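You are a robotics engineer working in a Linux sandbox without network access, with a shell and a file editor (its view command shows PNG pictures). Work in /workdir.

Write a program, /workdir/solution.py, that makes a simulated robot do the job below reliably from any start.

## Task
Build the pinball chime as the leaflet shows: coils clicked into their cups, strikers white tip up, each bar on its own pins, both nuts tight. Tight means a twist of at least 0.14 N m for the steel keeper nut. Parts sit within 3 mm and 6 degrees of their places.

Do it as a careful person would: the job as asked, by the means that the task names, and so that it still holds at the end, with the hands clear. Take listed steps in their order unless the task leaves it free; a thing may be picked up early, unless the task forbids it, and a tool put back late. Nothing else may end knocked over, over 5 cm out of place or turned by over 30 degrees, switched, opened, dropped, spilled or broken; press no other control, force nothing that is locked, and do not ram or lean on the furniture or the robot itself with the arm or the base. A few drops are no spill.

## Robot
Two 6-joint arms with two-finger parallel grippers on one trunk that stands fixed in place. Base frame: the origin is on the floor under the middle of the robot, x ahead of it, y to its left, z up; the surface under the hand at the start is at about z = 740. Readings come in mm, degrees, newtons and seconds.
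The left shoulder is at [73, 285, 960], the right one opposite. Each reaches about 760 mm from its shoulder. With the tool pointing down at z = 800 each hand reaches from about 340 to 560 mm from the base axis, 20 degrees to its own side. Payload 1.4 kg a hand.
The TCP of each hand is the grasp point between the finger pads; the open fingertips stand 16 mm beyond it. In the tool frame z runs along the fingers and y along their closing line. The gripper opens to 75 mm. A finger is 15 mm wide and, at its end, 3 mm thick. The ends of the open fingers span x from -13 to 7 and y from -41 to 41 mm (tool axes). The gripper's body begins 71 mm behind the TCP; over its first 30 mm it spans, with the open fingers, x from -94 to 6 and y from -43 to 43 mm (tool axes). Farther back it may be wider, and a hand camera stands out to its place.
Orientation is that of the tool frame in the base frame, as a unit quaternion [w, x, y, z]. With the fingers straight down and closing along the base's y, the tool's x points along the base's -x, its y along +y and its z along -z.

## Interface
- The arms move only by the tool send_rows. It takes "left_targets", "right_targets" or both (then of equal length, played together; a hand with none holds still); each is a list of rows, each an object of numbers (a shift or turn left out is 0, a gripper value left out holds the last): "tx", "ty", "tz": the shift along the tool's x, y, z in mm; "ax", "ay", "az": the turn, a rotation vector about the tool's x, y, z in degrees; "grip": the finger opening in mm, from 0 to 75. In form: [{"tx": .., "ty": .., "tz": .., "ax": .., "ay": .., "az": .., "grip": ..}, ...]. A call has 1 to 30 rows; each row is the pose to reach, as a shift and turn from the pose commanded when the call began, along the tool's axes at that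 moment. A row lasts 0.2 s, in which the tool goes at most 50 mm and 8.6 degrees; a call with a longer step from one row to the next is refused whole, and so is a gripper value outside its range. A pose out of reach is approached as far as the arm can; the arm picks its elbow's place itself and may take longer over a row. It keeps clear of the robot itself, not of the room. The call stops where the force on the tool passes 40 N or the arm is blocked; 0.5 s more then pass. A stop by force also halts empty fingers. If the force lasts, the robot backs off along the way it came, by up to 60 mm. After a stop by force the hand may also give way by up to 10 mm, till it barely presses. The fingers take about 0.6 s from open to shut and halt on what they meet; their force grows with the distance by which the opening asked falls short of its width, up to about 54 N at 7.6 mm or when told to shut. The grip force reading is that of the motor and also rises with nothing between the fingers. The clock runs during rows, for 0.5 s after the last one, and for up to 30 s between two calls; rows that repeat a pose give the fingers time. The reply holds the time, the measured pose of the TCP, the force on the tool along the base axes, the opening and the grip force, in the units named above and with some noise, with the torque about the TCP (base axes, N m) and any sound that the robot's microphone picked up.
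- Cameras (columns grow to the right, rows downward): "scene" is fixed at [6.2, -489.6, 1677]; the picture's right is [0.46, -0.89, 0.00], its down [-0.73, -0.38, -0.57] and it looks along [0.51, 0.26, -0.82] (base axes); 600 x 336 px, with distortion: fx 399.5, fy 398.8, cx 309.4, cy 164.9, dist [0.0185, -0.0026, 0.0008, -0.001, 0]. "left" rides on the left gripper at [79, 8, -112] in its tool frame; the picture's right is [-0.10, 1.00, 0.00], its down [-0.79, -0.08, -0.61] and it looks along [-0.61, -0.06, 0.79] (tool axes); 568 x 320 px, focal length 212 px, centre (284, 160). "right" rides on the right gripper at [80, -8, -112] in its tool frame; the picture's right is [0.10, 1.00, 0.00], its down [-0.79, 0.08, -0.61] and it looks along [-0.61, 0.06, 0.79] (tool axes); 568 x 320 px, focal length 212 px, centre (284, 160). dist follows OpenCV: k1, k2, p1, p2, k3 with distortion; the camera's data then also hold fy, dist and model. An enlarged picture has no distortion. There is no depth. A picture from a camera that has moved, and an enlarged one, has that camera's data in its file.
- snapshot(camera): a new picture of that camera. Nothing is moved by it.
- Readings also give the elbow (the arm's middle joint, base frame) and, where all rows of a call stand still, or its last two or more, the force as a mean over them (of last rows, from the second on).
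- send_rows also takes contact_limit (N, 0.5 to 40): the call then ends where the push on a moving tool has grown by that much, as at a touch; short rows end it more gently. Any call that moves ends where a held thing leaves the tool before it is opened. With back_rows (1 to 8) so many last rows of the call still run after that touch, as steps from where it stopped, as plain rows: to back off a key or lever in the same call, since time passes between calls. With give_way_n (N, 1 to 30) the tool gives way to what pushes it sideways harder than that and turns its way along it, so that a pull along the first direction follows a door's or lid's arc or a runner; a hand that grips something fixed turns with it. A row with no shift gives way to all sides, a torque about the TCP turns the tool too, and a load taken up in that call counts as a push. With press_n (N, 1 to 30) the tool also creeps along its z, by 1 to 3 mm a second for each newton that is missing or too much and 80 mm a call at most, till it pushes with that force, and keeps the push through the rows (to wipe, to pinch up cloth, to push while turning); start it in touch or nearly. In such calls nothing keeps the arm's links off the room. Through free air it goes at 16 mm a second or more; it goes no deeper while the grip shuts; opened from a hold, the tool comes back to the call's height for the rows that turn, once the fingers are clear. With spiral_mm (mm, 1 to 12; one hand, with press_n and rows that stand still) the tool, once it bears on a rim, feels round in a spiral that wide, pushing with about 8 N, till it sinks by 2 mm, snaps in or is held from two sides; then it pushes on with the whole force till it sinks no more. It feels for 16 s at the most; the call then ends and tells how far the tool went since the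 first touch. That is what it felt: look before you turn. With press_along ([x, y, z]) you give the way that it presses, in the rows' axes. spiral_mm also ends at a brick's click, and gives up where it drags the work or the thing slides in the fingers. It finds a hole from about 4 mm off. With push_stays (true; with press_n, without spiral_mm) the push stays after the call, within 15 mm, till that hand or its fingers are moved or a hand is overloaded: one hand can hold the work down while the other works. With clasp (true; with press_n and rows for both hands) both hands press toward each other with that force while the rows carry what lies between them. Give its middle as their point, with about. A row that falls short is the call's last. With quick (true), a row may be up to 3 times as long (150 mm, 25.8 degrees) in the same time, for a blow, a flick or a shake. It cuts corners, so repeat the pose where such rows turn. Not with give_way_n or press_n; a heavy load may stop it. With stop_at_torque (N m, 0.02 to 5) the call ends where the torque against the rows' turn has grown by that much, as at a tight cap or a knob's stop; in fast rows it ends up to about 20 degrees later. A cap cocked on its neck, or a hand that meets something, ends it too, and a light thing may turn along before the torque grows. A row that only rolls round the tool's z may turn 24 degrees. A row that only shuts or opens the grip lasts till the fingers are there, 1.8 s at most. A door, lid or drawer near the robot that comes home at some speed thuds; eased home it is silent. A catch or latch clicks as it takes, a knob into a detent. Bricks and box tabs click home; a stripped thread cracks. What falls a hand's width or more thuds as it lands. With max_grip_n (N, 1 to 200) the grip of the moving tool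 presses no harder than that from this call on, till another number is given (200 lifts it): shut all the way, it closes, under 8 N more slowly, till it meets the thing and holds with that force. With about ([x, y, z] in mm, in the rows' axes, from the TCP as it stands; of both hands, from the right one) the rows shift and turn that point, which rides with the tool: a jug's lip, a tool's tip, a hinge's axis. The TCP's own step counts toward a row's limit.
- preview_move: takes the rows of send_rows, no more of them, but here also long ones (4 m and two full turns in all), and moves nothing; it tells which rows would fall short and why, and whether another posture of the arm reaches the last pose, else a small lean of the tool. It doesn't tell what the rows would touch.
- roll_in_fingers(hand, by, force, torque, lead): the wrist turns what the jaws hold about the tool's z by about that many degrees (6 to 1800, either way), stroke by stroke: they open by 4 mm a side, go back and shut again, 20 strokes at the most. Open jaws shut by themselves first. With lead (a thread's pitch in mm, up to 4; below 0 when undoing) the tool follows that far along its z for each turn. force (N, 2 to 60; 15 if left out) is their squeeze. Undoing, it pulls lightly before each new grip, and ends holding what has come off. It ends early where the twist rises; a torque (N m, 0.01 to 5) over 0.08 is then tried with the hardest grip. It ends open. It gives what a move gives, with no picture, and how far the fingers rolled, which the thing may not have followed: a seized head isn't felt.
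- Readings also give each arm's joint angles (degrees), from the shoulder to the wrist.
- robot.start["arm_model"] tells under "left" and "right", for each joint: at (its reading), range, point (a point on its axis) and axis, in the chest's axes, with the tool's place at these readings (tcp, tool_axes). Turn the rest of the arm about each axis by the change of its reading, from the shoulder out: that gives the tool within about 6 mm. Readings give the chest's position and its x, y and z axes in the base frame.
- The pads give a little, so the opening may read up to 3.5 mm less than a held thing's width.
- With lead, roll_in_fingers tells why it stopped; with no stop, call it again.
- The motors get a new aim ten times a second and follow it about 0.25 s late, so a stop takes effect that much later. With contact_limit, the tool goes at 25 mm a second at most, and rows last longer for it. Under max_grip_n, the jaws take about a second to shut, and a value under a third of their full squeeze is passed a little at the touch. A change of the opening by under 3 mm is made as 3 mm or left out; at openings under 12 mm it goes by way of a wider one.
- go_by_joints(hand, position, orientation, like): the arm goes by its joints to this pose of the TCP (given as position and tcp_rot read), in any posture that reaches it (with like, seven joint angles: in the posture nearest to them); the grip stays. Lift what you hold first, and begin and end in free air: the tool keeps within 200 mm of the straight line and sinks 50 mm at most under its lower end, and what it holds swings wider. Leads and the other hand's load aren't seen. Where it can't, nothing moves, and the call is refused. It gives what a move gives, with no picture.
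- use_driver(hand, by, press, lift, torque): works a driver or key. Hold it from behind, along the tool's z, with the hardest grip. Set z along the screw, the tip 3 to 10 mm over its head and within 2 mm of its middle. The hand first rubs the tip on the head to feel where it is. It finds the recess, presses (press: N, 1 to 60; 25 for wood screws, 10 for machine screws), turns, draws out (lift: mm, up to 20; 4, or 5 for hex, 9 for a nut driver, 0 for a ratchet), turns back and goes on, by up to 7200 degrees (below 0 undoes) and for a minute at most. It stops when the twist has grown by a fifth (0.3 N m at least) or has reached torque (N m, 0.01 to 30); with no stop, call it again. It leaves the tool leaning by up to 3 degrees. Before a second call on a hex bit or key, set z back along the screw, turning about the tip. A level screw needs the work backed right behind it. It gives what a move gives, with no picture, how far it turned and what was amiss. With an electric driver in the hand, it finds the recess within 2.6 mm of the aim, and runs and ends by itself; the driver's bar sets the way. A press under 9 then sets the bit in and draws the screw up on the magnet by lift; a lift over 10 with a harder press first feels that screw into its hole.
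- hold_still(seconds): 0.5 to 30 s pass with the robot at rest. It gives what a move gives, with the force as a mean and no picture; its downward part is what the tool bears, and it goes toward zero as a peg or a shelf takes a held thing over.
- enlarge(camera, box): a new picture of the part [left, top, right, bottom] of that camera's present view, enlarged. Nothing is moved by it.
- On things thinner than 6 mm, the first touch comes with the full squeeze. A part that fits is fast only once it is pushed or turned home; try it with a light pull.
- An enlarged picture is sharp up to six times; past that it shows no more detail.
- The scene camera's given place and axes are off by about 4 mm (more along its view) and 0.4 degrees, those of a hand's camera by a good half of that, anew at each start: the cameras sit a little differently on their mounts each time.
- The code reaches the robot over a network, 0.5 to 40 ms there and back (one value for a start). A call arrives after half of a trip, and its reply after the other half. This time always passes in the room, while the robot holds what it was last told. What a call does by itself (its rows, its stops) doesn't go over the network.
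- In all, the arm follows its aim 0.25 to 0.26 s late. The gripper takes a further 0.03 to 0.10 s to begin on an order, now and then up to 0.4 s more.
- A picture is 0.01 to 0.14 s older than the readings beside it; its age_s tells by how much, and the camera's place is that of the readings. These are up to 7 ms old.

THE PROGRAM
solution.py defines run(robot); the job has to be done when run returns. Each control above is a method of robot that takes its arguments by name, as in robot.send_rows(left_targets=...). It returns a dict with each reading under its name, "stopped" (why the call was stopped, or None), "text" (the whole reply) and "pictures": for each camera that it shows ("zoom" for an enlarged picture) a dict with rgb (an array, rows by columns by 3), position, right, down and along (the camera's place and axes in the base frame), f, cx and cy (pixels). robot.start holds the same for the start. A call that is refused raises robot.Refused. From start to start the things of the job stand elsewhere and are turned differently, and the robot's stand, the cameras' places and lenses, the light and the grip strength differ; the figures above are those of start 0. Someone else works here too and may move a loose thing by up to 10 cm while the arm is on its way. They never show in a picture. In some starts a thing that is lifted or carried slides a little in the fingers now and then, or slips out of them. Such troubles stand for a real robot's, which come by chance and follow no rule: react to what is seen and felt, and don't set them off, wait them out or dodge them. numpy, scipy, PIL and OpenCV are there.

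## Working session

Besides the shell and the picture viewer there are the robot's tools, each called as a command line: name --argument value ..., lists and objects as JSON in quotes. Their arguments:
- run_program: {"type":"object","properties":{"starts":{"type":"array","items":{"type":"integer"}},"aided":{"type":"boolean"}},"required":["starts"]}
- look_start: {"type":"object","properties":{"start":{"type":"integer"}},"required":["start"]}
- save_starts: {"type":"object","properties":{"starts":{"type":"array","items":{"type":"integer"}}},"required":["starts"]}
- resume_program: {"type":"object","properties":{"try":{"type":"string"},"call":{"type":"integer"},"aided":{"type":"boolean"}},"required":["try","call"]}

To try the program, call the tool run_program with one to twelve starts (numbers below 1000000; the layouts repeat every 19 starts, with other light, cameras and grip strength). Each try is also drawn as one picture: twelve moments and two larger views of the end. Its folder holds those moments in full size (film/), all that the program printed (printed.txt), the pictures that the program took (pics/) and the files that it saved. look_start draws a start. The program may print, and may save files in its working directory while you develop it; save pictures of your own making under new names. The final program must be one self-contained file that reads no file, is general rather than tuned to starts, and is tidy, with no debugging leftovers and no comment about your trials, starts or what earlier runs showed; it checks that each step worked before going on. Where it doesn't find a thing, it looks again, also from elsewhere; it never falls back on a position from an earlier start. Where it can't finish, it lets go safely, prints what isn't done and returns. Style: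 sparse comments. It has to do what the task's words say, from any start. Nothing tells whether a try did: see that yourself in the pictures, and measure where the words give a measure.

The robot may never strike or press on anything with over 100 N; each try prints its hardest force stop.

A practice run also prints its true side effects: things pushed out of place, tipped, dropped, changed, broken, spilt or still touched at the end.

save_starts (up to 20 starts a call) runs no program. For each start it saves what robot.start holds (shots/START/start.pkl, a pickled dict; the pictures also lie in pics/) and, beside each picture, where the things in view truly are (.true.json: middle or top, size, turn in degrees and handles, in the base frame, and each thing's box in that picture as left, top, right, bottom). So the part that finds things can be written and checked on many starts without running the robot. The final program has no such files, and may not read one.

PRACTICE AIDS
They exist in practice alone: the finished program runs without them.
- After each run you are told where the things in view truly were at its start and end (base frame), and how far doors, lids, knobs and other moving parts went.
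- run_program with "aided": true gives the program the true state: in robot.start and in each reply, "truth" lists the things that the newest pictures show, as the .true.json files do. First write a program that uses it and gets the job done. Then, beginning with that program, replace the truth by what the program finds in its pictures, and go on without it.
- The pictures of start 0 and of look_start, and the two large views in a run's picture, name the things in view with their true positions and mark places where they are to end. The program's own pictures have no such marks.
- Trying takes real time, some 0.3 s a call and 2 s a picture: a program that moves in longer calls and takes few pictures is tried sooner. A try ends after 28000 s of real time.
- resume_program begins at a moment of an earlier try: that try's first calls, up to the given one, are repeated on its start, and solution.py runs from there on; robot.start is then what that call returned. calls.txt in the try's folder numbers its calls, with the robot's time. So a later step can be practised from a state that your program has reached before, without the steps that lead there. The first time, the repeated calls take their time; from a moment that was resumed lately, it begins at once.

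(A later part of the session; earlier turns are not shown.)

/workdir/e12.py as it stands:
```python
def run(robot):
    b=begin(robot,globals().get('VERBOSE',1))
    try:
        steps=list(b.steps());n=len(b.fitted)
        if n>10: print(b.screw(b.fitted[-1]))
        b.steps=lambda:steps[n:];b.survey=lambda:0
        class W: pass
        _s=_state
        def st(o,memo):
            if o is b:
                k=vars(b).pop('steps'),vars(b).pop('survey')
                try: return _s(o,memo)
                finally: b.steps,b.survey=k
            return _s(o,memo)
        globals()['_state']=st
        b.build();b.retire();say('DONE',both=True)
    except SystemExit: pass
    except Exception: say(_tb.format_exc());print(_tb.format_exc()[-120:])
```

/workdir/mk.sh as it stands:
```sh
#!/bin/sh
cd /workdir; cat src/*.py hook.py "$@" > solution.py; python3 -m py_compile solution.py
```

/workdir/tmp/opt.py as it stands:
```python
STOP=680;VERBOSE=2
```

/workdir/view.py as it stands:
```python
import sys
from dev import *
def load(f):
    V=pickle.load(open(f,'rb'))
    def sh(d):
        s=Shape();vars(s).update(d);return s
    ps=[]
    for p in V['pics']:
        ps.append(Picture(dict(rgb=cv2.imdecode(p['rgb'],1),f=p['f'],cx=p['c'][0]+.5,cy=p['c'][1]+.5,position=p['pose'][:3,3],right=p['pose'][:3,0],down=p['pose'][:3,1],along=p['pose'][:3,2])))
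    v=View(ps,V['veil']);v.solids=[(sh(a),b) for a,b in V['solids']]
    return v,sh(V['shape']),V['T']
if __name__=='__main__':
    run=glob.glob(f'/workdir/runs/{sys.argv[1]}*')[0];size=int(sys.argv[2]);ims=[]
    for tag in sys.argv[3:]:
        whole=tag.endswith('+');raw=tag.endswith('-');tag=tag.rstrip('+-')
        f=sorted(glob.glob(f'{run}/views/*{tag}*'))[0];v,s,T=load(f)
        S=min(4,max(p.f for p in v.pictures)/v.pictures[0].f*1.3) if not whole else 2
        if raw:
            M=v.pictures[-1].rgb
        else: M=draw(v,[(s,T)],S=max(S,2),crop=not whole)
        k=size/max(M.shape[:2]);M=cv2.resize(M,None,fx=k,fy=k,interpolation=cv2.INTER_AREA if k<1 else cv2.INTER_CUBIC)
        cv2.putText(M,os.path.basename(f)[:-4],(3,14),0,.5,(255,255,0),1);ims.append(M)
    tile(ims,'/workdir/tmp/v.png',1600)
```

run_program --starts '[133,135,150,151,136,137,139,140,142,145,147,149]' --aided true

```text
start 133: the program ran to its end; ended at 1654 s after 1316 calls; force stops 0; side effects: none; picture: runs/034_start133/film.png
truly, at the start (base frame, mm): chime frame middle [532.0, -278.0, 784.0], turned -123.0 degrees; chime striker middle [443.0, -456.0, 773.0], turned -118.0 degrees; long chime bar middle [678.0, -70.0, 756.0], turned -124.0 degrees; chime striker middle [414.0, -511.0, 773.0], turned -118.0 degrees; medium chime bar middle [752.0, 39.0, 756.0], turned -124.0 degrees; chime striker middle [385.0, -565.0, 773.0], turned -118.0 degrees; short chime bar middle [715.0, -15.0, 756.0], turned -124.0 degrees; red keeper strip middle [503.0, -62.0, 756.0], turned -124.0 degrees; chime coil middle [504.0, -486.0, 781.0], turned -118.0 degrees; chime coil middle [474.0, -543.0, 781.0], turned -118.0 degrees; chime coil middle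 [444.0, -599.0, 781.0], turned -118.0 degrees; steel keeper nut middle [373.0, -449.0, 768.0], turned -118.0 degrees; steel keeper nut middle [340.0, -511.0, 768.0], turned -118.0 degrees; keeper rest middle [503.0, -62.0, 747.0], turned -34.0 degrees; chime parts block middle [414.0, -511.0, 750.0], turned -118.0 degrees
truly, at the end (base frame, mm): chime frame middle [536.0, -278.0, 784.0], turned -126.0 degrees; long chime bar middle [564.0, -229.0, 808.0], turned -126.0 degrees; chime striker middle [535.0, -277.0, 774.0], turned -88.0 degrees; medium chime bar middle [535.0, -277.0, 808.0], turned 54.0 degrees; chime striker middle [507.0, -326.0, 774.0], turned -85.0 degrees; short chime bar middle [507.0, -326.0, 808.0], turned 54.0 degrees; red keeper strip middle [568.0, -301.0, 815.0], turned -126.0 degrees; chime coil middle [563.0, -229.0, 766.0], turned -90.0 degrees; chime coil middle [535.0, -277.0, 766.0], turned -98.0 degrees; chime coil middle [506.0, -326.0, 766.0], turned -106.0 degrees; steel keeper nut middle [509.0, -382.0, 824.0], turned -142.0 degrees; steel keeper nut middle [627.0, -221.0, 824.0], turned -127.0 degrees; chime parts block middle [414.0, -511.0, 750.0], turned -118.0 degrees; keeper rest middle [503.0, -62.0, 747.0], turned -34.0 degrees
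Trying again: the short bar was lost from sight.
left nut: tightened with 0.20 N m
right nut: tightened with 0.25 N m
DONE

start 135: the program ran to its end; ended at 1500 s after 1239 calls; force stops 0; side effects: none; picture: runs/034_start135/film.png
truly, at the start (base frame, mm): chime frame middle [502.0, 109.0, 784.0], turned -78.0 degrees; chime striker middle [542.0, -95.0, 773.0], turned -77.0 degrees; long chime bar middle [476.0, 335.0, 756.0], turned -48.0 degrees; chime striker middle [556.0, -156.0, 773.0], turned -77.0 degrees; medium chime bar middle [388.0, 433.0, 756.0], turned -48.0 degrees; chime striker middle [569.0, -216.0, 773.0], turned -77.0 degrees; short chime bar middle [432.0, 384.0, 756.0], turned -48.0 degrees; red keeper strip middle [332.0, 238.0, 756.0], turned -78.0 degrees; chime coil middle [608.0, -78.0, 781.0], turned -77.0 degrees; chime coil middle [622.0, -141.0, 781.0], turned -77.0 degrees; chime coil middle [636.0, -203.0, 781.0], turned -77.0 degrees; steel keeper nut middle [485.0, -136.0, 768.0], turned -77.0 degrees; steel keeper nut middle [500.0, -204.0, 768.0], turned -77.0 degrees; keeper rest middle [332.0, 238.0, 747.0], turned 12.0 degrees; chime bar rest middle [432.0, 384.0, 747.0], turned -48.0 degrees
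truly, at the end (base frame, mm): chime frame middle [501.0, 109.0, 784.0], turned -78.0 degrees; chime striker middle [484.0, 163.0, 774.0], turned -55.0 degrees; long chime bar middle [484.0, 162.0, 808.0], turned -78.0 degrees; medium chime bar middle [500.0, 109.0, 808.0], turned -78.0 degrees; chime striker middle [516.0, 55.0, 774.0], turned -59.0 degrees; short chime bar middle [517.0, 55.0, 808.0], turned -78.0 degrees; red keeper strip middle [540.0, 117.0, 815.0], turned -78.0 degrees; chime coil middle [483.0, 163.0, 766.0], turned -23.0 degrees; chime coil middle [500.0, 109.0, 766.0], turned -10.0 degrees; chime coil middle [517.0, 55.0, 766.0], turned -78.0 degrees; steel keeper nut middle [521.0, 215.0, 824.0], turned -91.0 degrees; steel keeper nut middle [561.0, 19.0, 824.0], turned -97.0 degrees; keeper rest middle [332.0, 238.0, 747.0], turned 12.0 degrees; chime bar rest middle [432.0, 384.0, 747.0], turned -48.0 degrees; chime parts block middle [556.0, -156.0, 750.0], turned -77.0 degrees
Trying again: the coil was lost from sight.
left nut: tightened with 0.22 N m
right nut: tightened with 0.21 N m
DONE

start 150: the program ran to its end; ended at 1550 s after 1257 calls; force stops 0; side effects: none; picture: runs/034_start150/film.png
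truly, at the start (base frame, mm): chime frame middle [495.0, 98.0, 784.0], turned -79.0 degrees; chime striker middle [524.0, -99.0, 773.0], turned -78.0 degrees; long chime bar middle [479.0, 363.0, 756.0], turned -77.0 degrees; chime striker middle [536.0, -160.0, 773.0], turned -78.0 degrees; medium chime bar middle [450.0, 491.0, 756.0], turned -77.0 degrees; chime striker middle [549.0, -220.0, 773.0], turned -78.0 degrees; short chime bar middle [464.0, 427.0, 756.0], turned -77.0 degrees; red keeper strip middle [326.0, 254.0, 756.0], turned -82.0 degrees; chime coil middle [590.0, -83.0, 781.0], turned -78.0 degrees; chime coil middle [603.0, -146.0, 781.0], turned -78.0 degrees; chime coil middle [616.0, -209.0, 781.0], turned -78.0 degrees; steel keeper nut middle [466.0, -138.0, 768.0], turned -78.0 degrees; steel keeper nut middle [480.0, -207.0, 768.0], turned -78.0 degrees; keeper rest middle [326.0, 254.0, 747.0], turned 8.0 degrees; chime bar rest middle [464.0, 427.0, 747.0], turned -77.0 degrees; chime parts block middle [536.0, -160.0, 750.0], turned -78.0 degrees
truly, at the end (base frame, mm): chime frame middle [495.0, 97.0, 784.0], turned -80.0 degrees; chime striker middle [478.0, 152.0, 774.0], turned -65.0 degrees; long chime bar middle [478.0, 151.0, 808.0], turned -79.0 degrees; medium chime bar middle [493.0, 97.0, 808.0], turned -79.0 degrees; chime striker middle [508.0, 43.0, 774.0], turned -60.0 degrees; short chime bar middle [509.0, 43.0, 808.0], turned -79.0 degrees; red keeper strip middle [533.0, 105.0, 815.0], turned -80.0 degrees; chime coil middle [478.0, 151.0, 766.0], turned -26.0 degrees; chime coil middle [493.0, 97.0, 766.0], turned -7.0 degrees; chime coil middle [509.0, 43.0, 766.0], turned -70.0 degrees; steel keeper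 nut middle [516.0, 203.0, 824.0], turned -93.0 degrees; steel keeper nut middle [552.0, 6.0, 824.0], turned -99.0 degrees; keeper rest middle [326.0, 254.0, 747.0], turned 8.0 degrees; chime bar rest middle [465.0, 427.0, 747.0], turned -77.0 degrees; chime parts block middle [536.0, -160.0, 750.0], turned -78.0 degrees
Trying again: the coil was lost from sight.
left nut: tightened with 0.27 N m
right nut: tightened with 0.28 N m
DONE

start 151: the program ran to its end; ended at 1551 s after 1270 calls; force stops 0; side effects: none; picture: runs/034_start151/film.png
truly, at the start (base frame, mm): chime frame middle [466.0, 74.0, 784.0], turned -78.0 degrees; chime striker middle [488.0, -134.0, 773.0], turned -78.0 degrees; long chime bar middle [522.0, 299.0, 756.0], turned -56.0 degrees; chime striker middle [501.0, -195.0, 773.0], turned -78.0 degrees; medium chime bar middle [450.0, 409.0, 756.0], turned -56.0 degrees; chime striker middle [513.0, -256.0, 773.0], turned -78.0 degrees; short chime bar middle [486.0, 354.0, 756.0], turned -56.0 degrees; red keeper strip middle [297.0, 214.0, 756.0], turned -84.0 degrees; chime coil middle [555.0, -118.0, 781.0], turned -78.0 degrees; chime coil middle [568.0, -181.0, 781.0], turned -78.0 degrees; chime coil middle [580.0, -244.0, 781.0], turned -78.0 degrees; steel keeper nut middle [430.0, -174.0, 768.0], turned -78.0 degrees; steel keeper nut middle [444.0, -242.0, 768.0], turned -78.0 degrees; keeper rest middle [297.0, 214.0, 747.0], turned 6.0 degrees; chime bar rest middle [486.0, 354.0, 747.0], turned -56.0 degrees; chime parts block middle [501.0, -195.0, 750.0], turned -78.0 degrees
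truly, at the end (base frame, mm): chime frame middle [466.0, 74.0, 784.0], turned -78.0 degrees; long chime bar middle [448.0, 127.0, 808.0], turned -78.0 degrees; medium chime bar middle [465.0, 74.0, 808.0], turned -78.0 degrees; chime striker middle [448.0, 127.0, 774.0], turned -46.0 degrees; short chime bar middle [481.0, 20.0, 808.0], turned -78.0 degrees; red keeper strip middle [504.0, 83.0, 815.0], turned -78.0 degrees; chime coil middle [448.0, 127.0, 766.0], turned -61.0 degrees; chime coil middle [481.0, 20.0, 766.0], turned -85.0 degrees; chime coil middle [464.0, 73.0, 766.0], turned -52.0 degrees; steel keeper nut middle [485.0, 180.0, 824.0], turned -73.0 degrees; steel keeper nut middle [526.0, -16.0, 824.0], turned -82.0 degrees; keeper rest middle [297.0, 214.0, 747.0], turned 6.0 degrees; chime bar rest middle [486.0, 354.0, 747.0], turned -56.0 degrees; chime parts block middle [501.0, -195.0, 750.0], turned -78.0 degrees
Trying again: the coil was lost from sight.
left nut: tightened with 0.25 N m
Trying again: the frame was lost from sight.
right nut: tightened with 0.22 N m
DONE

start 136: the program ran to its end; ended at 1571 s after 1240 calls; force stops 0; side effects: none; picture: runs/034_start136/film.png
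truly, at the start (base frame, mm): chime frame middle [502.0, 109.0, 784.0], turned -78.0 degrees; chime striker middle [530.0, -99.0, 773.0], turned -80.0 degrees; long chime bar middle [565.0, 354.0, 756.0], turned -69.0 degrees; chime striker middle [541.0, -160.0, 773.0], turned -80.0 degrees; medium chime bar middle [517.0, 476.0, 756.0], turned -69.0 degrees; chime striker middle [552.0, -221.0, 773.0], turned -80.0 degrees; short chime bar middle [541.0, 415.0, 756.0], turned -69.0 degrees; red keeper strip middle [343.0, 300.0, 756.0], turned -84.0 degrees; chime coil middle [596.0, -85.0, 781.0], turned -80.0 degrees; chime coil middle [608.0, -148.0, 781.0], turned -80.0 degrees; chime coil middle [620.0, -211.0, 781.0], turned -80.0 degrees; steel keeper nut middle [471.0, -138.0, 768.0], turned -80.0 degrees; steel keeper nut middle [484.0, -206.0, 768.0], turned -80.0 degrees; keeper rest middle [343.0, 300.0, 747.0], turned 6.0 degrees; chime bar rest middle [541.0, 415.0, 747.0], turned -69.0 degrees; chime parts block middle [541.0, -160.0, 750.0], turned -80.0 degrees
truly, at the end (base frame, mm): chime frame middle [501.0, 109.0, 784.0], turned -78.0 degrees; chime striker middle [483.0, 162.0, 774.0], turned -57.0 degrees; long chime bar middle [483.0, 162.0, 808.0], turned -78.0 degrees; medium chime bar middle [499.0, 109.0, 808.0], turned -78.0 degrees; chime striker middle [517.0, 55.0, 774.0], turned -64.0 degrees; short chime bar middle [517.0, 55.0, 808.0], turned -78.0 degrees; red keeper strip middle [540.0, 118.0, 815.0], turned -78.0 degrees; chime coil middle [483.0, 163.0, 766.0], turned -26.0 degrees; chime coil middle [500.0, 109.0, 766.0], turned -14.0 degrees; chime coil middle [516.0, 55.0, 766.0], turned -71.0 degrees; steel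 keeper nut middle [520.0, 215.0, 824.0], turned -92.0 degrees; steel keeper nut middle [561.0, 20.0, 824.0], turned -105.0 degrees; keeper rest middle [343.0, 300.0, 747.0], turned 6.0 degrees; chime bar rest middle [541.0, 415.0, 747.0], turned -69.0 degrees; chime parts block middle [541.0, -160.0, 750.0], turned -80.0 degrees
Trying again: the coil was lost from sight.
left nut: tightened with 0.23 N m
right nut: tightened with 0.21 N m
DONE

start 137: the program ran to its end; ended at 1472 s after 1184 calls; force stops 0; side effects: none; picture: runs/034_start137/film.png
truly, at the start (base frame, mm): chime frame middle [502.0, 109.0, 784.0], turned -78.0 degrees; chime striker middle [590.0, -110.0, 773.0], turned -97.0 degrees; long chime bar middle [573.0, 357.0, 756.0], turned -54.0 degrees; chime striker middle [583.0, -171.0, 773.0], turned -97.0 degrees; medium chime bar middle [495.0, 464.0, 756.0], turned -54.0 degrees; chime striker middle [575.0, -233.0, 773.0], turned -97.0 degrees; short chime bar middle [534.0, 410.0, 756.0], turned -54.0 degrees; red keeper strip middle [340.0, 301.0, 756.0], turned -73.0 degrees; chime coil middle [658.0, -116.0, 781.0], turned -97.0 degrees; chime coil middle [650.0, -180.0, 781.0], turned -97.0 degrees; chime coil middle [643.0, -243.0, 781.0], turned -97.0 degrees; steel keeper nut middle [522.0, -129.0, 768.0], turned -97.0 degrees; steel keeper nut middle [514.0, -198.0, 768.0], turned -97.0 degrees; keeper rest middle [340.0, 301.0, 747.0], turned 17.0 degrees; chime bar rest middle [534.0, 410.0, 747.0], turned -54.0 degrees
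truly, at the end (base frame, mm): chime frame middle [501.0, 109.0, 784.0], turned -78.0 degrees; chime striker middle [483.0, 162.0, 774.0], turned -66.0 degrees; long chime bar middle [483.0, 162.0, 808.0], turned -78.0 degrees; medium chime bar middle [500.0, 109.0, 808.0], turned -78.0 degrees; chime striker middle [516.0, 56.0, 774.0], turned -76.0 degrees; short chime bar middle [517.0, 55.0, 808.0], turned -78.0 degrees; red keeper strip middle [540.0, 116.0, 815.0], turned -78.0 degrees; chime coil middle [483.0, 163.0, 766.0], turned -35.0 degrees; chime coil middle [500.0, 109.0, 766.0], turned -44.0 degrees; chime coil middle [516.0, 55.0, 766.0], turned -86.0 degrees; steel keeper nut middle [520.0, 215.0, 824.0], turned -99.0 degrees; steel keeper nut middle [560.0, 19.0, 824.0], turned -119.0 degrees; keeper rest middle [340.0, 301.0, 747.0], turned 17.0 degrees; chime bar rest middle [534.0, 410.0, 747.0], turned -54.0 degrees; chime parts block middle [583.0, -171.0, 750.0], turned -97.0 degrees
left nut: tightened with 0.24 N m
right nut: tightened with 0.23 N m
DONE

start 139: the program ran to its end; ended at 519 s after 449 calls; force stops 0; side effects: ch coil0 is still touched; picture: runs/034_start139/film.png
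truly, at the start (base frame, mm): chime frame middle [493.0, 93.0, 784.0], turned -83.0 degrees; chime striker middle [547.0, -97.0, 773.0], turned -81.0 degrees; long chime bar middle [568.0, 355.0, 756.0], turned -55.0 degrees; chime striker middle [557.0, -158.0, 773.0], turned -81.0 degrees; medium chime bar middle [492.0, 463.0, 756.0], turned -55.0 degrees; chime striker middle [566.0, -219.0, 773.0], turned -81.0 degrees; short chime bar middle [530.0, 409.0, 756.0], turned -55.0 degrees; red keeper strip middle [329.0, 250.0, 756.0], turned -81.0 degrees; chime coil middle [614.0, -84.0, 781.0], turned -81.0 degrees; chime coil middle [624.0, -148.0, 781.0], turned -81.0 degrees; chime coil middle [634.0, -211.0, 781.0], turned -81.0 degrees; steel keeper nut middle [487.0, -134.0, 768.0], turned -81.0 degrees; steel keeper nut middle [498.0, -203.0, 768.0], turned -81.0 degrees; keeper rest middle [329.0, 250.0, 747.0], turned 9.0 degrees; chime bar rest middle [530.0, 409.0, 747.0], turned -55.0 degrees; chime parts block middle [557.0, -158.0, 750.0], turned -81.0 degrees
truly, at the end (base frame, mm): chime frame middle [495.0, 93.0, 784.0], turned -84.0 degrees; chime striker middle [547.0, -97.0, 773.0], turned -81.0 degrees; long chime bar middle [568.0, 355.0, 756.0], turned -55.0 degrees; chime striker middle [557.0, -158.0, 773.0], turned -81.0 degrees; medium chime bar middle [492.0, 463.0, 756.0], turned -55.0 degrees; chime striker middle [566.0, -219.0, 773.0], turned -81.0 degrees; short chime bar middle [530.0, 409.0, 756.0], turned -55.0 degrees; red keeper strip middle [329.0, 250.0, 756.0], turned -81.0 degrees; chime coil middle [482.0, 148.0, 768.0], turned -34.0 degrees; chime coil middle [624.0, -148.0, 781.0], turned -81.0 degrees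; chime coil middle [634.0, -211.0, 781.0], turned -81.0 degrees; steel keeper nut middle [487.0, -134.0, 768.0], turned -81.0 degrees; steel keeper nut middle [498.0, -203.0, 768.0], turned -81.0 degrees; keeper rest middle [329.0, 250.0, 747.0], turned 9.0 degrees; chime bar rest middle [530.0, 409.0, 747.0], turned -55.0 degrees; chime leaflet middle [794.0, 169.0, 873.0], turned -78.0 degrees
Trying again: the coil did not snap in.
Trying again: the coil did not snap in.
Trying again: the coil did not snap in.
Trying again: the coil did not snap in.
Trying again: the coil did not snap in.
Trying again: the coil did not snap in.
Trying again: the coil did not snap in.
ine 1543, in press
    raise Failed(f"the {arm.load.name} did not snap in")
<run_path>.Failed: the coil did not snap in

start 140: the program ran to its end; ended at 1452 s after 1176 calls; force stops 0; side effects: none; picture: runs/034_start140/film.png
truly, at the start (base frame, mm): chime frame middle [495.0, 105.0, 784.0], turned -65.0 degrees; chime striker middle [545.0, -103.0, 773.0], turned -89.0 degrees; long chime bar middle [446.0, 328.0, 756.0], turned -100.0 degrees; chime striker middle [546.0, -165.0, 773.0], turned -89.0 degrees; medium chime bar middle [467.0, 458.0, 756.0], turned -100.0 degrees; chime striker middle [547.0, -227.0, 773.0], turned -89.0 degrees; short chime bar middle [456.0, 393.0, 756.0], turned -100.0 degrees; red keeper strip middle [332.0, 238.0, 756.0], turned -78.0 degrees; chime coil middle [613.0, -100.0, 781.0], turned -89.0 degrees; chime coil middle [614.0, -164.0, 781.0], turned -89.0 degrees; chime coil middle [615.0, -228.0, 781.0], turned -89.0 degrees; steel keeper nut middle [481.0, -131.0, 768.0], turned -89.0 degrees; steel keeper nut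 middle [482.0, -201.0, 768.0], turned -89.0 degrees; keeper rest middle [332.0, 238.0, 747.0], turned 12.0 degrees; chime bar rest middle [456.0, 393.0, 747.0], turned -100.0 degrees
truly, at the end (base frame, mm): chime frame middle [494.0, 106.0, 784.0], turned -65.0 degrees; long chime bar middle [465.0, 153.0, 808.0], turned -65.0 degrees; medium chime bar middle [493.0, 106.0, 808.0], turned -65.0 degrees; short chime bar middle [521.0, 57.0, 808.0], turned -65.0 degrees; red keeper strip middle [530.0, 122.0, 815.0], turned -65.0 degrees; chime coil middle [465.0, 154.0, 766.0], turned -10.0 degrees; chime coil middle [493.0, 105.0, 766.0], turned 4.0 degrees; chime coil middle [521.0, 57.0, 766.0], turned -69.0 degrees; steel keeper nut middle [489.0, 213.0, 824.0], turned 173.0 degrees; steel keeper nut middle [573.0, 32.0, 824.0], turned -116.0 degrees; keeper rest middle [332.0, 238.0, 747.0], turned 12.0 degrees; chime bar rest middle [456.0, 393.0, 747.0], turned -100.0 degrees; chime parts block middle [546.0, -165.0, 750.0], turned -89.0 degrees
left nut: tightened with 0.35 N m
right nut: tightened with 0.22 N m
DONE

start 142: the program ran to its end; ended at 1362 s after 1102 calls; force stops 0; side effects: none; picture: runs/034_start142/film.png
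truly, at the start (base frame, mm): chime frame middle [466.0, 74.0, 784.0], turned -78.0 degrees; chime striker middle [540.0, -127.0, 773.0], turned -99.0 degrees; long chime bar middle [512.0, 331.0, 756.0], turned -66.0 degrees; chime striker middle [530.0, -188.0, 773.0], turned -99.0 degrees; medium chime bar middle [458.0, 452.0, 756.0], turned -66.0 degrees; chime striker middle [520.0, -249.0, 773.0], turned -99.0 degrees; short chime bar middle [485.0, 391.0, 756.0], turned -66.0 degrees; red keeper strip middle [292.0, 229.0, 756.0], turned -88.0 degrees; chime coil middle [608.0, -136.0, 781.0], turned -99.0 degrees; chime coil middle [597.0, -199.0, 781.0], turned -99.0 degrees; chime coil middle [587.0, -263.0, 781.0], turned -99.0 degrees; steel keeper nut middle [472.0, -143.0, 768.0], turned -99.0 degrees; steel keeper nut middle [460.0, -212.0, 768.0], turned -99.0 degrees; keeper rest middle [292.0, 229.0, 747.0], turned 2.0 degrees; chime bar rest middle [485.0, 391.0, 747.0], turned -66.0 degrees; chime parts block middle [530.0, -188.0, 750.0], turned -99.0 degrees
truly, at the end (base frame, mm): chime frame middle [466.0, 74.0, 784.0], turned -78.0 degrees; chime striker middle [448.0, 127.0, 774.0], turned -80.0 degrees; long chime bar middle [448.0, 127.0, 808.0], turned -78.0 degrees; medium chime bar middle [465.0, 73.0, 808.0], turned -78.0 degrees; chime striker middle [464.0, 73.0, 774.0], turned -72.0 degrees; short chime bar middle [482.0, 20.0, 808.0], turned -78.0 degrees; red keeper strip middle [505.0, 81.0, 815.0], turned -79.0 degrees; chime coil middle [448.0, 127.0, 766.0], turned -78.0 degrees; chime coil middle [481.0, 20.0, 766.0], turned -103.0 degrees; chime coil middle [465.0, 73.0, 766.0], turned -71.0 degrees; steel keeper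 nut middle [485.0, 180.0, 824.0], turned -105.0 degrees; steel keeper nut middle [525.0, -16.0, 824.0], turned -136.0 degrees; keeper rest middle [291.0, 229.0, 747.0], turned 2.0 degrees; chime bar rest middle [485.0, 391.0, 747.0], turned -66.0 degrees; chime parts block middle [530.0, -188.0, 750.0], turned -99.0 degrees
left nut: tightened with 0.22 N m
right nut: tightened with 0.24 N m
DONE

start 145: the program ran to its end; ended at 1488 s after 1190 calls; force stops 0; side effects: none; picture: runs/034_start145/film.png
truly, at the start (base frame, mm): chime frame middle [466.0, 74.0, 784.0], turned -78.0 degrees; chime striker middle [513.0, -151.0, 773.0], turned -104.0 degrees; long chime bar middle [507.0, 303.0, 756.0], turned -59.0 degrees; chime striker middle [498.0, -211.0, 773.0], turned -104.0 degrees; medium chime bar middle [438.0, 416.0, 756.0], turned -59.0 degrees; chime striker middle [483.0, -271.0, 773.0], turned -104.0 degrees; short chime bar middle [472.0, 360.0, 756.0], turned -59.0 degrees; red keeper strip middle [292.0, 232.0, 756.0], turned -83.0 degrees; chime coil middle [579.0, -166.0, 781.0], turned -104.0 degrees; chime coil middle [564.0, -228.0, 781.0], turned -104.0 degrees; chime coil middle [548.0, -290.0, 781.0], turned -104.0 degrees; steel keeper nut middle [443.0, -161.0, 768.0], turned -104.0 degrees; steel keeper nut middle [426.0, -229.0, 768.0], turned -104.0 degrees; keeper rest middle [292.0, 232.0, 747.0], turned 7.0 degrees; chime bar rest middle [472.0, 360.0, 747.0], turned -59.0 degrees; chime parts block middle [498.0, -211.0, 750.0], turned -104.0 degrees
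truly, at the end (base frame, mm): chime frame middle [468.0, 72.0, 784.0], turned -77.0 degrees; chime striker middle [449.0, 126.0, 774.0], turned -72.0 degrees; long chime bar middle [450.0, 125.0, 808.0], turned -77.0 degrees; medium chime bar middle [467.0, 72.0, 808.0], turned -77.0 degrees; short chime bar middle [485.0, 19.0, 808.0], turned -77.0 degrees; red keeper strip middle [507.0, 81.0, 815.0], turned -77.0 degrees; chime coil middle [449.0, 125.0, 766.0], turned -79.0 degrees; chime coil middle [467.0, 72.0, 766.0], turned -87.0 degrees; chime coil middle [485.0, 19.0, 766.0], turned -95.0 degrees; steel keeper nut middle [485.0, 179.0, 824.0], turned 129.0 degrees; steel keeper nut middle [530.0, -16.0, 824.0], turned -144.0 degrees; keeper rest middle [292.0, 232.0, 747.0], turned 7.0 degrees; chime bar rest middle [472.0, 360.0, 747.0], turned -59.0 degrees; chime parts block middle [498.0, -211.0, 750.0], turned -104.0 degrees
left nut: tightened with 0.32 N m
right nut: tightened with 0.22 N m
DONE

start 147: the program ran to its end; ended at 1569 s after 1310 calls; force stops 0; side effects: none; picture: runs/034_start147/film.png
truly, at the start (base frame, mm): chime frame middle [502.0, 109.0, 784.0], turned -78.0 degrees; chime striker middle [567.0, -89.0, 773.0], turned -90.0 degrees; long chime bar middle [501.0, 322.0, 756.0], turned -66.0 degrees; chime striker middle [568.0, -151.0, 773.0], turned -90.0 degrees; medium chime bar middle [447.0, 442.0, 756.0], turned -66.0 degrees; chime striker middle [568.0, -213.0, 773.0], turned -90.0 degrees; short chime bar middle [474.0, 382.0, 756.0], turned -66.0 degrees; red keeper strip middle [332.0, 238.0, 756.0], turned -78.0 degrees; chime coil middle [635.0, -86.0, 781.0], turned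 -90.0 degrees; chime coil middle [636.0, -150.0, 781.0], turned -90.0 degrees; chime coil middle [636.0, -214.0, 781.0], turned -90.0 degrees; steel keeper nut middle [503.0, -116.0, 768.0], turned -90.0 degrees; steel keeper nut middle [503.0, -186.0, 768.0], turned -90.0 degrees; keeper rest middle [332.0, 238.0, 747.0], turned 12.0 degrees; chime bar rest middle [474.0, 382.0, 747.0], turned -66.0 degrees
truly, at the end (base frame, mm): chime frame middle [501.0, 109.0, 784.0], turned -78.0 degrees; chime striker middle [482.0, 162.0, 774.0], turned -70.0 degrees; long chime bar middle [483.0, 162.0, 808.0], turned -78.0 degrees; medium chime bar middle [499.0, 109.0, 808.0], turned -78.0 degrees; chime striker middle [516.0, 55.0, 774.0], turned -60.0 degrees; short chime bar middle [516.0, 55.0, 808.0], turned -78.0 degrees; red keeper strip middle [540.0, 118.0, 815.0], turned -78.0 degrees; chime coil middle [482.0, 163.0, 766.0], turned -29.0 degrees; chime coil middle [499.0, 109.0, 766.0], turned -14.0 degrees; chime coil middle [516.0, 55.0, 766.0], turned -81.0 degrees; steel keeper nut middle [519.0, 215.0, 824.0], turned -93.0 degrees; steel keeper nut middle [560.0, 20.0, 824.0], turned -112.0 degrees; keeper rest middle [332.0, 238.0, 747.0], turned 12.0 degrees; chime bar rest middle [474.0, 383.0, 747.0], turned -66.0 degrees; chime parts block middle [568.0, -151.0, 750.0], turned -90.0 degrees
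Trying again: the long bar was lost from sight.
left nut: tightened with 0.25 N m
right nut: tightened with 0.22 N m
DONE

start 149: the program ran to its end; ended at 1370 s after 1092 calls; force stops 0; side effects: none; picture: runs/034_start149/film.png
truly, at the start (base frame, mm): chime frame middle [466.0, 66.0, 784.0], turned -82.0 degrees; chime striker middle [567.0, -137.0, 773.0], turned -95.0 degrees; long chime bar middle [414.0, 320.0, 756.0], turned -64.0 degrees; chime striker middle [561.0, -198.0, 773.0], turned -95.0 degrees; medium chime bar middle [356.0, 439.0, 756.0], turned -64.0 degrees; chime striker middle [556.0, -260.0, 773.0], turned -95.0 degrees; short chime bar middle [385.0, 379.0, 756.0], turned -64.0 degrees; red keeper strip middle [297.0, 202.0, 756.0], turned -78.0 degrees; chime coil middle [634.0, -141.0, 781.0], turned -95.0 degrees; chime coil middle [629.0, -204.0, 781.0], turned -95.0 degrees; chime coil middle [623.0, -268.0, 781.0], turned -95.0 degrees; steel keeper nut middle [499.0, -158.0, 768.0], turned -95.0 degrees; steel keeper nut middle [493.0, -228.0, 768.0], turned -95.0 degrees; keeper rest middle [297.0, 202.0, 747.0], turned 12.0 degrees; chime parts block middle [561.0, -198.0, 750.0], turned -95.0 degrees; chime bar rest middle [385.0, 379.0, 747.0], turned -64.0 degrees
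truly, at the end (base frame, mm): chime frame middle [466.0, 66.0, 784.0], turned -82.0 degrees; chime striker middle [451.0, 121.0, 774.0], turned -76.0 degrees; long chime bar middle [451.0, 121.0, 808.0], turned -81.0 degrees; medium chime bar middle [464.0, 66.0, 808.0], turned -81.0 degrees; short chime bar middle [478.0, 12.0, 808.0], turned -82.0 degrees; red keeper strip middle [505.0, 73.0, 815.0], turned -82.0 degrees; chime coil middle [478.0, 12.0, 766.0], turned -99.0 degrees; chime coil middle [464.0, 66.0, 766.0], turned -92.0 degrees; chime coil middle [451.0, 121.0, 766.0], turned -72.0 degrees; steel keeper nut middle [491.0, 171.0, 824.0], turned -102.0 degrees; steel keeper nut middle [520.0, -27.0, 824.0], turned -115.0 degrees; keeper rest middle [297.0, 202.0, 747.0], turned 12.0 degrees; chime bar rest middle [385.0, 379.0, 747.0], turned -64.0 degrees; chime parts block middle [561.0, -198.0, 750.0], turned -95.0 degrees
left nut: tightened with 0.26 N m
right nut: tightened with 0.24 N m
DONE
```

```bash
cd /workdir; sed 's/  */ /g' runs/034_start139/log.txt | awk '/PLAN/,0' | grep -v " wait" | cut -c1-190 | head -52
```

```text
#73 PLAN coil [ 618.04 -106.93 761.47] right merit 0.75 tilt 32 [-1.06 0. 28.7 ] VIA (array([380., 0., 740.]), 0, 0) 11.6 s
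 #78 r sees parts block 0.87 n=380 d=[-0.21 1.33 -1.03 0.22 -0.2 0.08] at [ 559.6 -178.13 739.51 0.04 -0.2 -82.81]
 #78 r sees coil 0.88 n=123 d=[ 0.03 0.08 -0.15 -0.05 -0.01 -0. ] at [ 619.08 -106.11 760.4 -0.01 -0.18 -82.81]
 #82 r sees parts block 0.88 n=441 d=[-0.78 -0.51 -0.27 -0.07 -0.05 -0.04] at [ 558.97 -177.73 739.48 -0.03 -0.17 -82.87]
 #82 r sees coil 0.89 n=123 d=[ 0.01 -0.09 -0.13 -0.08 -0.02 0. ] at [ 618.46 -105.78 760.29 -0.11 -0.13 -82.87]
 #86 r sees parts block 0.82 n=502 d=[ 0.86 -0.23 -0.31 0.1 -0.04 -0.15] at [ 558.57 -178.28 739.43 0.03 -0.23 -83.03]
 #86 r sees coil 0.81 n=123 d=[-0.1 0.05 -0.13 -0.08 -0. 0. ] at [ 618.27 -106.39 760.33 -0.04 -0.17 -83.03]
 #90 r sees parts block 0.80 n=466 d=[-0.12 0.05 0.01 -0.05 0.12 0.24] at [ 558.5 -178.22 739.59 0.07 -0.08 -82.81]
 #90 r sees coil 0.88 n=82 d=[-0.35 -0.35 0.04 -0.12 -0.07 -0. ] at [ 617.55 -105.84 760.74 -0.07 -0.05 -82.81]
 #93 TRUTH chime coil [369. 8. 855.] -57.0 1
 #96 load coil True 0.87 n=83 d=[-0.16 -0.02 0. -0.08 0.2 -0. ] y=[ 0.49 -0.06 1.48]
 #100 load coil True 0.89 n=82 d=[-0.08 0.01 -0.01 0.05 0.1 0. ] y=[ 0.52 -0.07 1.47]
 #106 TRUTH chime coil [374. 12. 760.] -57.0 0
 #107 PUT tilt 32 heading 43
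#107 PLAN coil [381.28 1.47 740. ] left merit 0.64 tilt 12 [-0.42 0. 28.96] None 1.3 s
 #112 l sees coil 0.71 n=119 d=[-8.89 19.64 0.92 -0.08 -0.15 -0. ] at [361.38 9.75 740.92 -0.02 -0.17 43.07]
 #116 l sees coil 0.85 n=124 d=[-1.56 -0.27 -0.36 -0.14 -0.06 -0. ] at [360.42 8.49 740.56 -0.12 -0.28 43.07]
 #120 l sees coil 0.82 n=124 d=[-0.09 -0.21 -0.57 0.13 -0.02 0. ] at [360.5 8.27 739.99 0.01 -0.25 43.07]
 #124 l sees coil 0.85 n=79 d=[ 0.03 0.02 0.03 0.19 -0.03 0. ] at [360.51 8.3 740.02 0.2 -0.21 43.07]
 #127 TRUTH chime coil [500. 137. 856.] -35.0 1
 #130 l sees frame 0.87 n=712 d=[-15.91 -22.04 -0.46 0.25 0.17 0.01] at [480.35 90.42 739.71 0.22 0.02 -84.96]
 #130 load coil True 0.88 n=79 d=[-0.1 0.03 -0.1 0.06 0.3 -0. ] y=[-1.19 -0.23 2.44]
 #130 OFFSET [22.76 -3.9 89.43 -0.25 1.3 0.14] F [ 1.1 -1. -0.9 -0.01 -0.03 0. ]
 #134 l sees frame 0.83 n=569 d=[ 0.14 -0.93 -0.54 -0.08 -0.08 0.07] at [479.64 89.79 739.53 0.08 -0.02 -84.86]
 #134 load coil True 0.87 n=78 d=[-0.04 -0.06 0.01 -0.16 0.04 0. ] y=[-1.17 -0.22 2.43]
 #134 OFFSET [ 1.68 -0.39 23.5 0.07 -0.5 -0.28] F [ 0.3 0.2 -1.4 0.02 -0.03 0. ]
 #138 l sees frame 0.81 n=520 d=[-0.01 -0.33 -0.28 0. 0.08 -0.03] at [479.46 89.49 739.56 0.12 0. -84.85]
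 #138 load coil True 0.82 n=79 d=[ 0.08 -0.01 0.11 0.03 -0.2 -0. ] y=[-1.18 -0.24 2.31]
 #138 OFFSET [ 0.3 -0.05 9.04 -0.15 -0.06 0.22] F [ 0. -0.4 -0.1 -0.01 0.01 -0.02]
 #142 l sees frame 0.79 n=517 d=[ 0.02 -0.09 -0.02 -0.01 -0.01 0.01] at [479.45 89.33 739.71 0.09 -0.02 -84.82]
 #142 load coil True 0.85 n=79 d=[ 0.01 0.02 0.03 0.02 -0.04 -0. ] y=[-1.17 -0.23 2.28]
 #142 OFFSET [ 0.8 -0.02 5.7 -0.12 -0.1 0.21] F [ 0.2 -0.1 -0.4 -0.01 0.02 0.01]
 #146 l sees frame 0.78 n=507 d=[-0.23 0.18 0.13 0.1 -0.11 0.05] at [479.44 89.53 739.84 0.07 -0.15 -84.77]
 #146 load coil True 0.82 n=78 d=[-0.08 0.02 0.05 -0.01 0.02 0. ] y=[-1.11 -0.21 2.22]
 #146 OFFSET [ 0.31 0.07 2.35 0.03 -0.04 0.5 ] F [-1.1 0.1 -0.4 -0.07 -0.16 0.05]
#157 PRINT Trying again: the coil did not snap in.
 #162 l sees frame 0.84 n=729 d=[ 0.21 0.96 0.65 0.01 0.17 -0.21] at [480.08 89.33 740.26 0.14 0.03 -84.95]
 #162 load coil True 0.84 n=78 d=[ 0.01 0.06 -0.22 -0.04 0.23 -0. ] y=[-1.19 -0.13 2.46]
 #162 OFFSET [-0.78 0.42 93.12 -0. 0.26 -0.11] F [ 0.7 -0.7 -0.1 0. 0. 0. ]
 #166 l sees frame 0.82 n=565 d=[-0. -0.4 -0.47 -0.11 -0.15 0.09] at [479.71 89.35 739.86 -0.05 -0.01 -84.86]
 #166 load coil True 0.87 n=79 d=[-0.07 -0.12 0.04 -0.01 0.04 0. ] y=[-1.15 -0.25 2.41]
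 #166 OFFSET [ 0.38 -0.08 22.4 -0.05 -0.01 0.35] F [-0.7 0.5 -1.5 0.01 -0.01 0. ]
 #170 l sees frame 0.81 n=508 d=[ 0.18 -0.26 -0.08 0.03 0.06 0.01] at [479.53 89.17 739.85 0.02 0.01 -84.84]
 #170 load coil True 0.80 n=78 d=[ 0.01 0.04 0.06 -0. -0.09 0. ] y=[-1.13 -0.21 2.34]
 #170 OFFSET [-0.71 -0. 9.43 -0.11 0.01 -0.11] F [ 0.1 -1.1 -1.1 0. 0.01 0.03]
 #174 l sees frame 0.80 n=511 d=[ 0.17 -0.44 -0.04 -0.07 0.01 -0.1 ] at [479.34 89.08 739.93 -0.02 0.04 -84.92]
 #174 load coil True 0.80 n=78 d=[ 0.02 -0.03 0.05 -0.03 -0.06 0. ] y=[-1.14 -0.22 2.28]
 #174 OFFSET [-0.3 0.7 8.4 0.12 -0.07 0.12] F [-1.3 -0.4 0.1 -0.03 0. 0.03]
 #178 l sees frame 0.81 n=521 d=[-0.07 0.18 0.03 0.02 -0.07 -0.03] at [479.56 89.28 739.97 -0.04 -0.03 -84.93]
 #178 load coil True 0.80 n=78 d=[ 0.01 0. -0.03 0.01 0.01 0. ] y=[-1.14 -0.22 2.32]
 #178 OFFSET [ 0.86 0.71 9.14 0.13 -0.37 0.03] F [-0.4 0.6 -1.1 0.01 0.07 -0.04]
 #182 l sees frame 0.81 n=517 d=[ 0.43 -0.05 0.13 0.07 0.04 0.13] at [479.5 88.95 740.03 0.04 -0.03 -84.79]
```

```bash
cd /workdir; for s in 133 135 150 151 136 147; do echo "== $s"; sed 's/  */ /g; s/array//g' runs/034_start$s/log.txt | grep -v " wait" | grep -B4 -A4 "PRINT Trying" | cut -c1-170; done
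```

```text
== 133
 #655 r sees short bar 0.91 n=125 d=[ 1.21 2.72 0.95 0.26 -0.01 0.7 ] at [ 378.45 -282.56 740.77 -0.04 -0.39 -178.05]
 #656 TRUTH short chime bar [ 329. -297. 742.] 178.0 0
 #659 MISSED short bar [(0.02, 125), (0.13, 126), (0.18, 137), (0.17, 106), (0.18, 138), (0.11, 124), (0.17, 133), (0.14, 109)]
 #662 MISSED short bar [(0.02, 125), (0.1, 132), (0.18, 137), (0.17, 106), (0.18, 138), (0.11, 122), (0.14, 105), (0.14, 114)]
#662 PRINT Trying again: the short bar was lost from sight.
 #672 r sees short bar 0.88 n=140 d=None at [ 330.47 -293.78 741.48 0.06 -0.17 -0.37]
 #672 discover ['short bar'] ['0.88/0.87', '0.84/0.83', '0.52/0.44', '0.45/0.38', '0.35/0.32', '0.89/0.29', '0.87/0.29', '0.30/0.28'] []
#672 PLAN short bar [ 330.47 -293.78 741.48] right merit 0.75 tilt 0 [ 0. 0. 10.] None 0.4 s
 #676 r sees short bar 0.91 n=125 d=[ 1.2 0.92 -1.06 -0.36 0.02 0.07] at [ 331.34 -292.76 740.26 -0.28 -0.13 -0.3 ]
== 135
 #195 r sees coil 0.87 n=75 d=[ 0.13 1.05 -0.2 0.08 -0.08 0. ] at [ 631.74 -142.08 761.15 0.06 -0.04 -76.85]
 #198 TRUTH chime coil [368. 14. 853.] -48.0 2
 #201 load coil True 0.89 n=85 d=[ 0.15 -0.17 -0.1 -0.2 0.03 -0. ] y=[ 0.89 -0.16 2.13]
 #202 t=232.2 send_rows r 16r [39.5 -1.9 66.9 0.1 -1.7 0.1] p=[373.3, 16.8, 810.1] F=[-2.1, -1.8, 1.7] M=[-0.06, 0.05, -0.01] w=0.0 gf=43.6 q=[44.5, 28.9, 0.0, 114.1, 1.8
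#202 PRINT Trying again: the coil was lost from sight.
 #203 TRUTH chime coil [368. 15. 760.] -60.0 0
 #213 CANDS coil 170 ['0.74/0.69 l0 [365. 12. 761.]'] truth []
 #216 CANDS coil 18 ['0.75/0.68 l0 [364. 12. 761.]', '0.75/0.68 l0 [364. 12. 761.]', '0.75/0.68 l0 [364. 12. 761.]', '0.75/0.68 l0 [364. 12. 761.]'] truth [([368.0, 15.0,
 #216 l sees coil 0.75 n=118 d=None at [364.21 11.84 741.45 -0.2 0. -0. ]
== 150
 #87 l sees parts block 0.72 n=440 d=[-0.18 -0.19 -0.32 0.13 0.05 -0.06] at [ 548.18 -158.73 739.85 -0. -0.15 -78.14]
 #87 MISSED coil [(0.48, 78), (0.53, 78), (0.53, 78), (0.48, 78), (0.35, 63), (0.48, 78), (0.42, 65), (0.22, 63)]
 #90 l sees parts block 0.67 n=441 d=[ 0.2 -0. -0.04 0.02 -0.03 0.01] at [ 548.12 -158.89 739.84 -0. -0.16 -78.13]
 #90 MISSED coil [(0.51, 78), (0.52, 78), (0.53, 78), (0.5, 78), (0.5, 78), (0.5, 78), (0.44, 78), (0.45, 65)]
#90 PRINT Trying again: the coil was lost from sight.
 #102 CANDS coil 170 ['0.82/0.78 l0 [589. -79. 779.]'] truth []
 #105 CANDS coil 18 ['0.88/0.85 l0 [588. -80. 779.]', '0.88/0.85 l0 [588. -80. 779.]', '0.88/0.85 l0 [588. -80. 779.]', '0.88/0.85 l0 [588. -80. 779.]'] truth [([590.0, -
 #105 r sees coil 0.88 n=126 d=[-68.7 55.68 18.88 -0.15 0.02 78.13] at [588.44 -80.17 758.67 -0.19 -0.01 0. ]
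 #105 discover ['coil'] ['0.88/0.85', '0.88/0.85', '0.88/0.85', '0.88/0.85', '0.88/0.85', '0.82/0.78', '0.76/0.64', '0.75/0.63'] []
== 151
 #161 r sees coil 0.82 n=123 d=[-0. 0.02 -0.35 -0.13 -0.02 -0. ] at [ 560.68 -156.42 760.37 -0.16 -0.01 -75.26]
 #165 r sees parts block 0.82 n=384 d=[ 0.05 -0.04 0.11 0.03 0.06 -0.01] at [ 494.66 -173.9 739.85 0.03 -0.04 -75.27]
 #165 r sees coil 0.81 n=82 d=[ 0.5 -0.12 -0.22 -0.09 0.04 0. ] at [ 560.64 -157.1 760.68 -0.03 0.04 -75.27]
 #168 t=177.8 send_rows r 20r [ 14.8 277.3 -11.2 -8.5 -1.3 -17.5] p=[526.7, -82.7, 876.6] F=[-0.8, 0.1, -1.0] M=[-0.02, -0.02, -0.01] w=0.0 gf=38.5 q=[25.8, 45.1, 0.0, 66
#168 PRINT Trying again: the coil was lost from sight.
 #169 TRUTH chime coil [ 551. -152. 781.] -89.0 0
 #177 CANDS coil 170 ['0.78/0.73 l0 [ 543. -127. 780.]'] truth []
 #180 CANDS coil 18 ['0.82/0.78 l0 [ 543. -130. 780.]', '0.82/0.78 l0 [ 543. -130. 780.]', '0.82/0.78 l0 [ 543. -130. 780.]', '0.82/0.78 l0 [ 543. -130. 780.]'] truth [([
 #180 r sees coil 0.82 n=123 d=[-30.11 58.03 20.29 0.1 0.04 75.27] at [ 543.1 -130.02 760.18 0.09 -0.08 -0. ]
--
 #1056 MISSED frame [(0.13, 346), (0.13, 346), (0.25, 369), (0.21, 331), (0.18, 334), (0.2, 420), (0.16, 364), (0.12, 361)]
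 #1059 MISSED frame [(0.13, 346), (0.13, 347), (0.27, 364), (0.19, 330), (0.24, 386), (0.27, 356), (0.15, 368), (0.15, 279)]
 #1064 MISSED frame [(0.11, 287), (0.14, 292), (0.39, 217), (0.39, 229), (0.32, 241), (0.3, 263), (0.16, 261), (0.19, 231)]
 #1067 MISSED frame [(0.11, 284), (0.13, 289), (0.37, 217), (0.39, 229), (0.32, 241), (0.31, 265), (0.17, 260), (0.18, 233)]
#1067 PRINT Trying again: the frame was lost from sight.
 #1076 l sees frame 0.71 n=486 d=None at [473.33 65.19 740.64 -0.31 -0.07 -79.3 ]
 #1076 discover ['frame'] ['0.71/0.67', '0.71/0.67', '0.46/0.42', '0.27/0.20', '0.25/0.16', '0.20/0.15'] []
#1076 STROKES right 36 120.0
 #1081 r sees frame 0.75 n=496 d=[-35.48 -20.53 -1.28 0.09 0.35 3.86] at [447.27 96.14 739.61 0.06 0.09 -75.57]
== 136
 #207 l sees coil 0.87 n=123 d=[-20.62 -3.37 2.72 -0.22 0.16 0. ] at [379.35 5.04 742.72 -0.27 0.07 44.6 ]
 #208 TRUTH chime coil [371. -74. 760.] -52.0 0
 #211 MISSED coil [(0.03, 123), (0.04, 124), (0.08, 121), (0.05, 124), (0.09, 120), (0.05, 121), (0.07, 121), (0.08, 120)]
 #214 MISSED coil [(0.03, 123), (0.03, 123), (0.09, 120), (0.07, 121), (0.09, 120), (0.06, 124), (0.08, 120), (0.06, 121)]
#214 PRINT Trying again: the coil was lost from sight.
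 #224 CANDS coil 170 ['0.79/0.78 l0 [369. -77. 761.]'] truth []
 #227 CANDS coil 18 ['0.83/0.82 l0 [367. -77. 765.]', '0.83/0.82 l0 [367. -77. 765.]', '0.83/0.82 l0 [367. -77. 765.]'] truth [([371.0, -74.0, 760.0], 0)]
 #227 l sees coil 0.83 n=120 d=None at [367.39 -77.1 745.08 -0.39 -0.06 0. ]
 #227 discover ['coil'] ['0.83/0.82', '0.83/0.82', '0.83/0.82', '0.79/0.78', '0.77/0.72', '0.76/0.72', '0.76/0.71', '0.76/0.71'] []
== 147
 #605 l sees long bar 0.90 n=131 d=[ 0.32 0.25 -0.27 0.02 0.01 0.07] at [501.17 323.64 754.97 0.16 0.65 114.7 ]
 #609 l sees long bar 0.89 n=132 d=[-0.06 -0.32 0.16 0.02 0.01 -0.02] at [501.7 323.71 754.96 0.15 0.61 114.69]
 #613 l sees long bar 0.88 n=100 d=[ 0.16 0.39 -0.03 0.07 0.02 -0.01] at [501.47 323.68 754.82 0.17 0.65 114.68]
 #615 t=674.6 send_rows l 9r [ 1.4 -0.7 -73.8 0. 0. 0. ] p=[497.5, 322.2, 859.1] F=[0.8, 0.9, 0.1] M=[-0.01, -0.01, -0.03] w=0.0 gf=1.3 q=[-4.8, 53.8, 0.0, 54.0, 73.4, 89
#615 PRINT Trying again: the long bar was lost from sight.
 #616 TRUTH long chime bar [503. 315. 756.] -63.0 0
 #624 l sees long bar 0.77 n=172 d=None at [504.37 317.41 755.34 -0.11 0.41 117.12]
 #624 discover ['long bar'] ['0.77/0.75', '0.68/0.65', '0.36/0.14', '0.99/0.13', '0.30/0.10', '0.42/0.08', '0.33/0.05', '0.28/0.04'] []
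#624 PLAN long bar [504.37 317.41 755.34] left merit 0.88 tilt 0 [ 0. 0. 10.] None 0.5 s
```

```bash
cd /workdir; printf 'STOP=160\nVERBOSE=2\n' > tmp/opt.py; ls runs/034_start139/ck*; ./mk.sh runs/034_start139/ck_0073* tmp/opt.py e12.py; sed 's/  */ /g; s/array//g' runs/034_start150/log.txt | awk '/PLAN/,/#87/' | head -12 | cut -c1-160; python3 view.py 034_start150 520 0087_coil 0087_coil-
```

```text
runs/034_start139/ck_0073_survey.txt
#71 PLAN coil [586.56 -81.71 759.51] left merit 0.15 tilt 56 [-1.66 0. 28.12] None 8.9 s
 #75 l sees parts block 0.85 n=554 d=[ 8.84 10.73 4.97 0.04 -0.98 -1.01] at [ 548.87 -160.64 740.66 -0.21 -0.21 -78.19]
 #75 l sees coil 0.87 n=109 d=[ 0.22 0.29 -0.17 0. 0.04 0. ] at [602.65 -84.14 761.15 -0.18 -0.17 -78.19]
 #79 l sees parts block 0.80 n=590 d=[-0.38 -0.08 -0.23 0.05 0.09 0.13] at [ 548.68 -159.98 740.12 -0.06 -0.12 -78.09]
 #79 l sees coil 0.90 n=123 d=[-0.3 -0.58 0.11 0.19 -0.2 -0. ] at [601.69 -83.26 761.13 -0.04 -0.41 -78.09]
 #83 l sees parts block 0.70 n=432 d=[-0.94 0.06 0.03 -0.1 -0.13 0.08] at [ 548.5 -158.81 740.07 -0.15 -0.12 -78.07]
 #83 l sees coil 0.55 n=78 d=[-4.83 -4.38 0.8 -0.07 -0. -0. ] at [596.2 -78.22 761.61 -0.21 -0.07 -78.07]
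 #87 l sees parts block 0.72 n=440 d=[-0.18 -0.19 -0.32 0.13 0.05 -0.06] at [ 548.18 -158.73 739.85 -0. -0.15 -78.14]
#105 PLAN coil [588.44 -80.17 758.67] right merit 0.78 tilt 28 [-0.94 0. 28.77] VIA (([370., 60., 740.]), 0, 6) 2.8 s
 #109 r sees parts block 0.60 n=389 d=[ -0.91 -10.68 -0.5 -0.03 -0.48 1.23] at [ 536.45 -157.43 739.33 -0.23 -0.4 -77.11]
 #109 r sees coil 0.88 n=123 d=[13.14 -2.11 -0.22 0.05 0.03 -0. ] at [588.53 -79.78 759.72 -0.35 -0.12 1.02]
 #113 r sees parts block 0.86 n=426 d=[-0.72 0.06 -0.42 -0.05 -0.03 -0.09] at [ 536.05 -156.37 739.22 -0.21 -0.32 -77.26]
```

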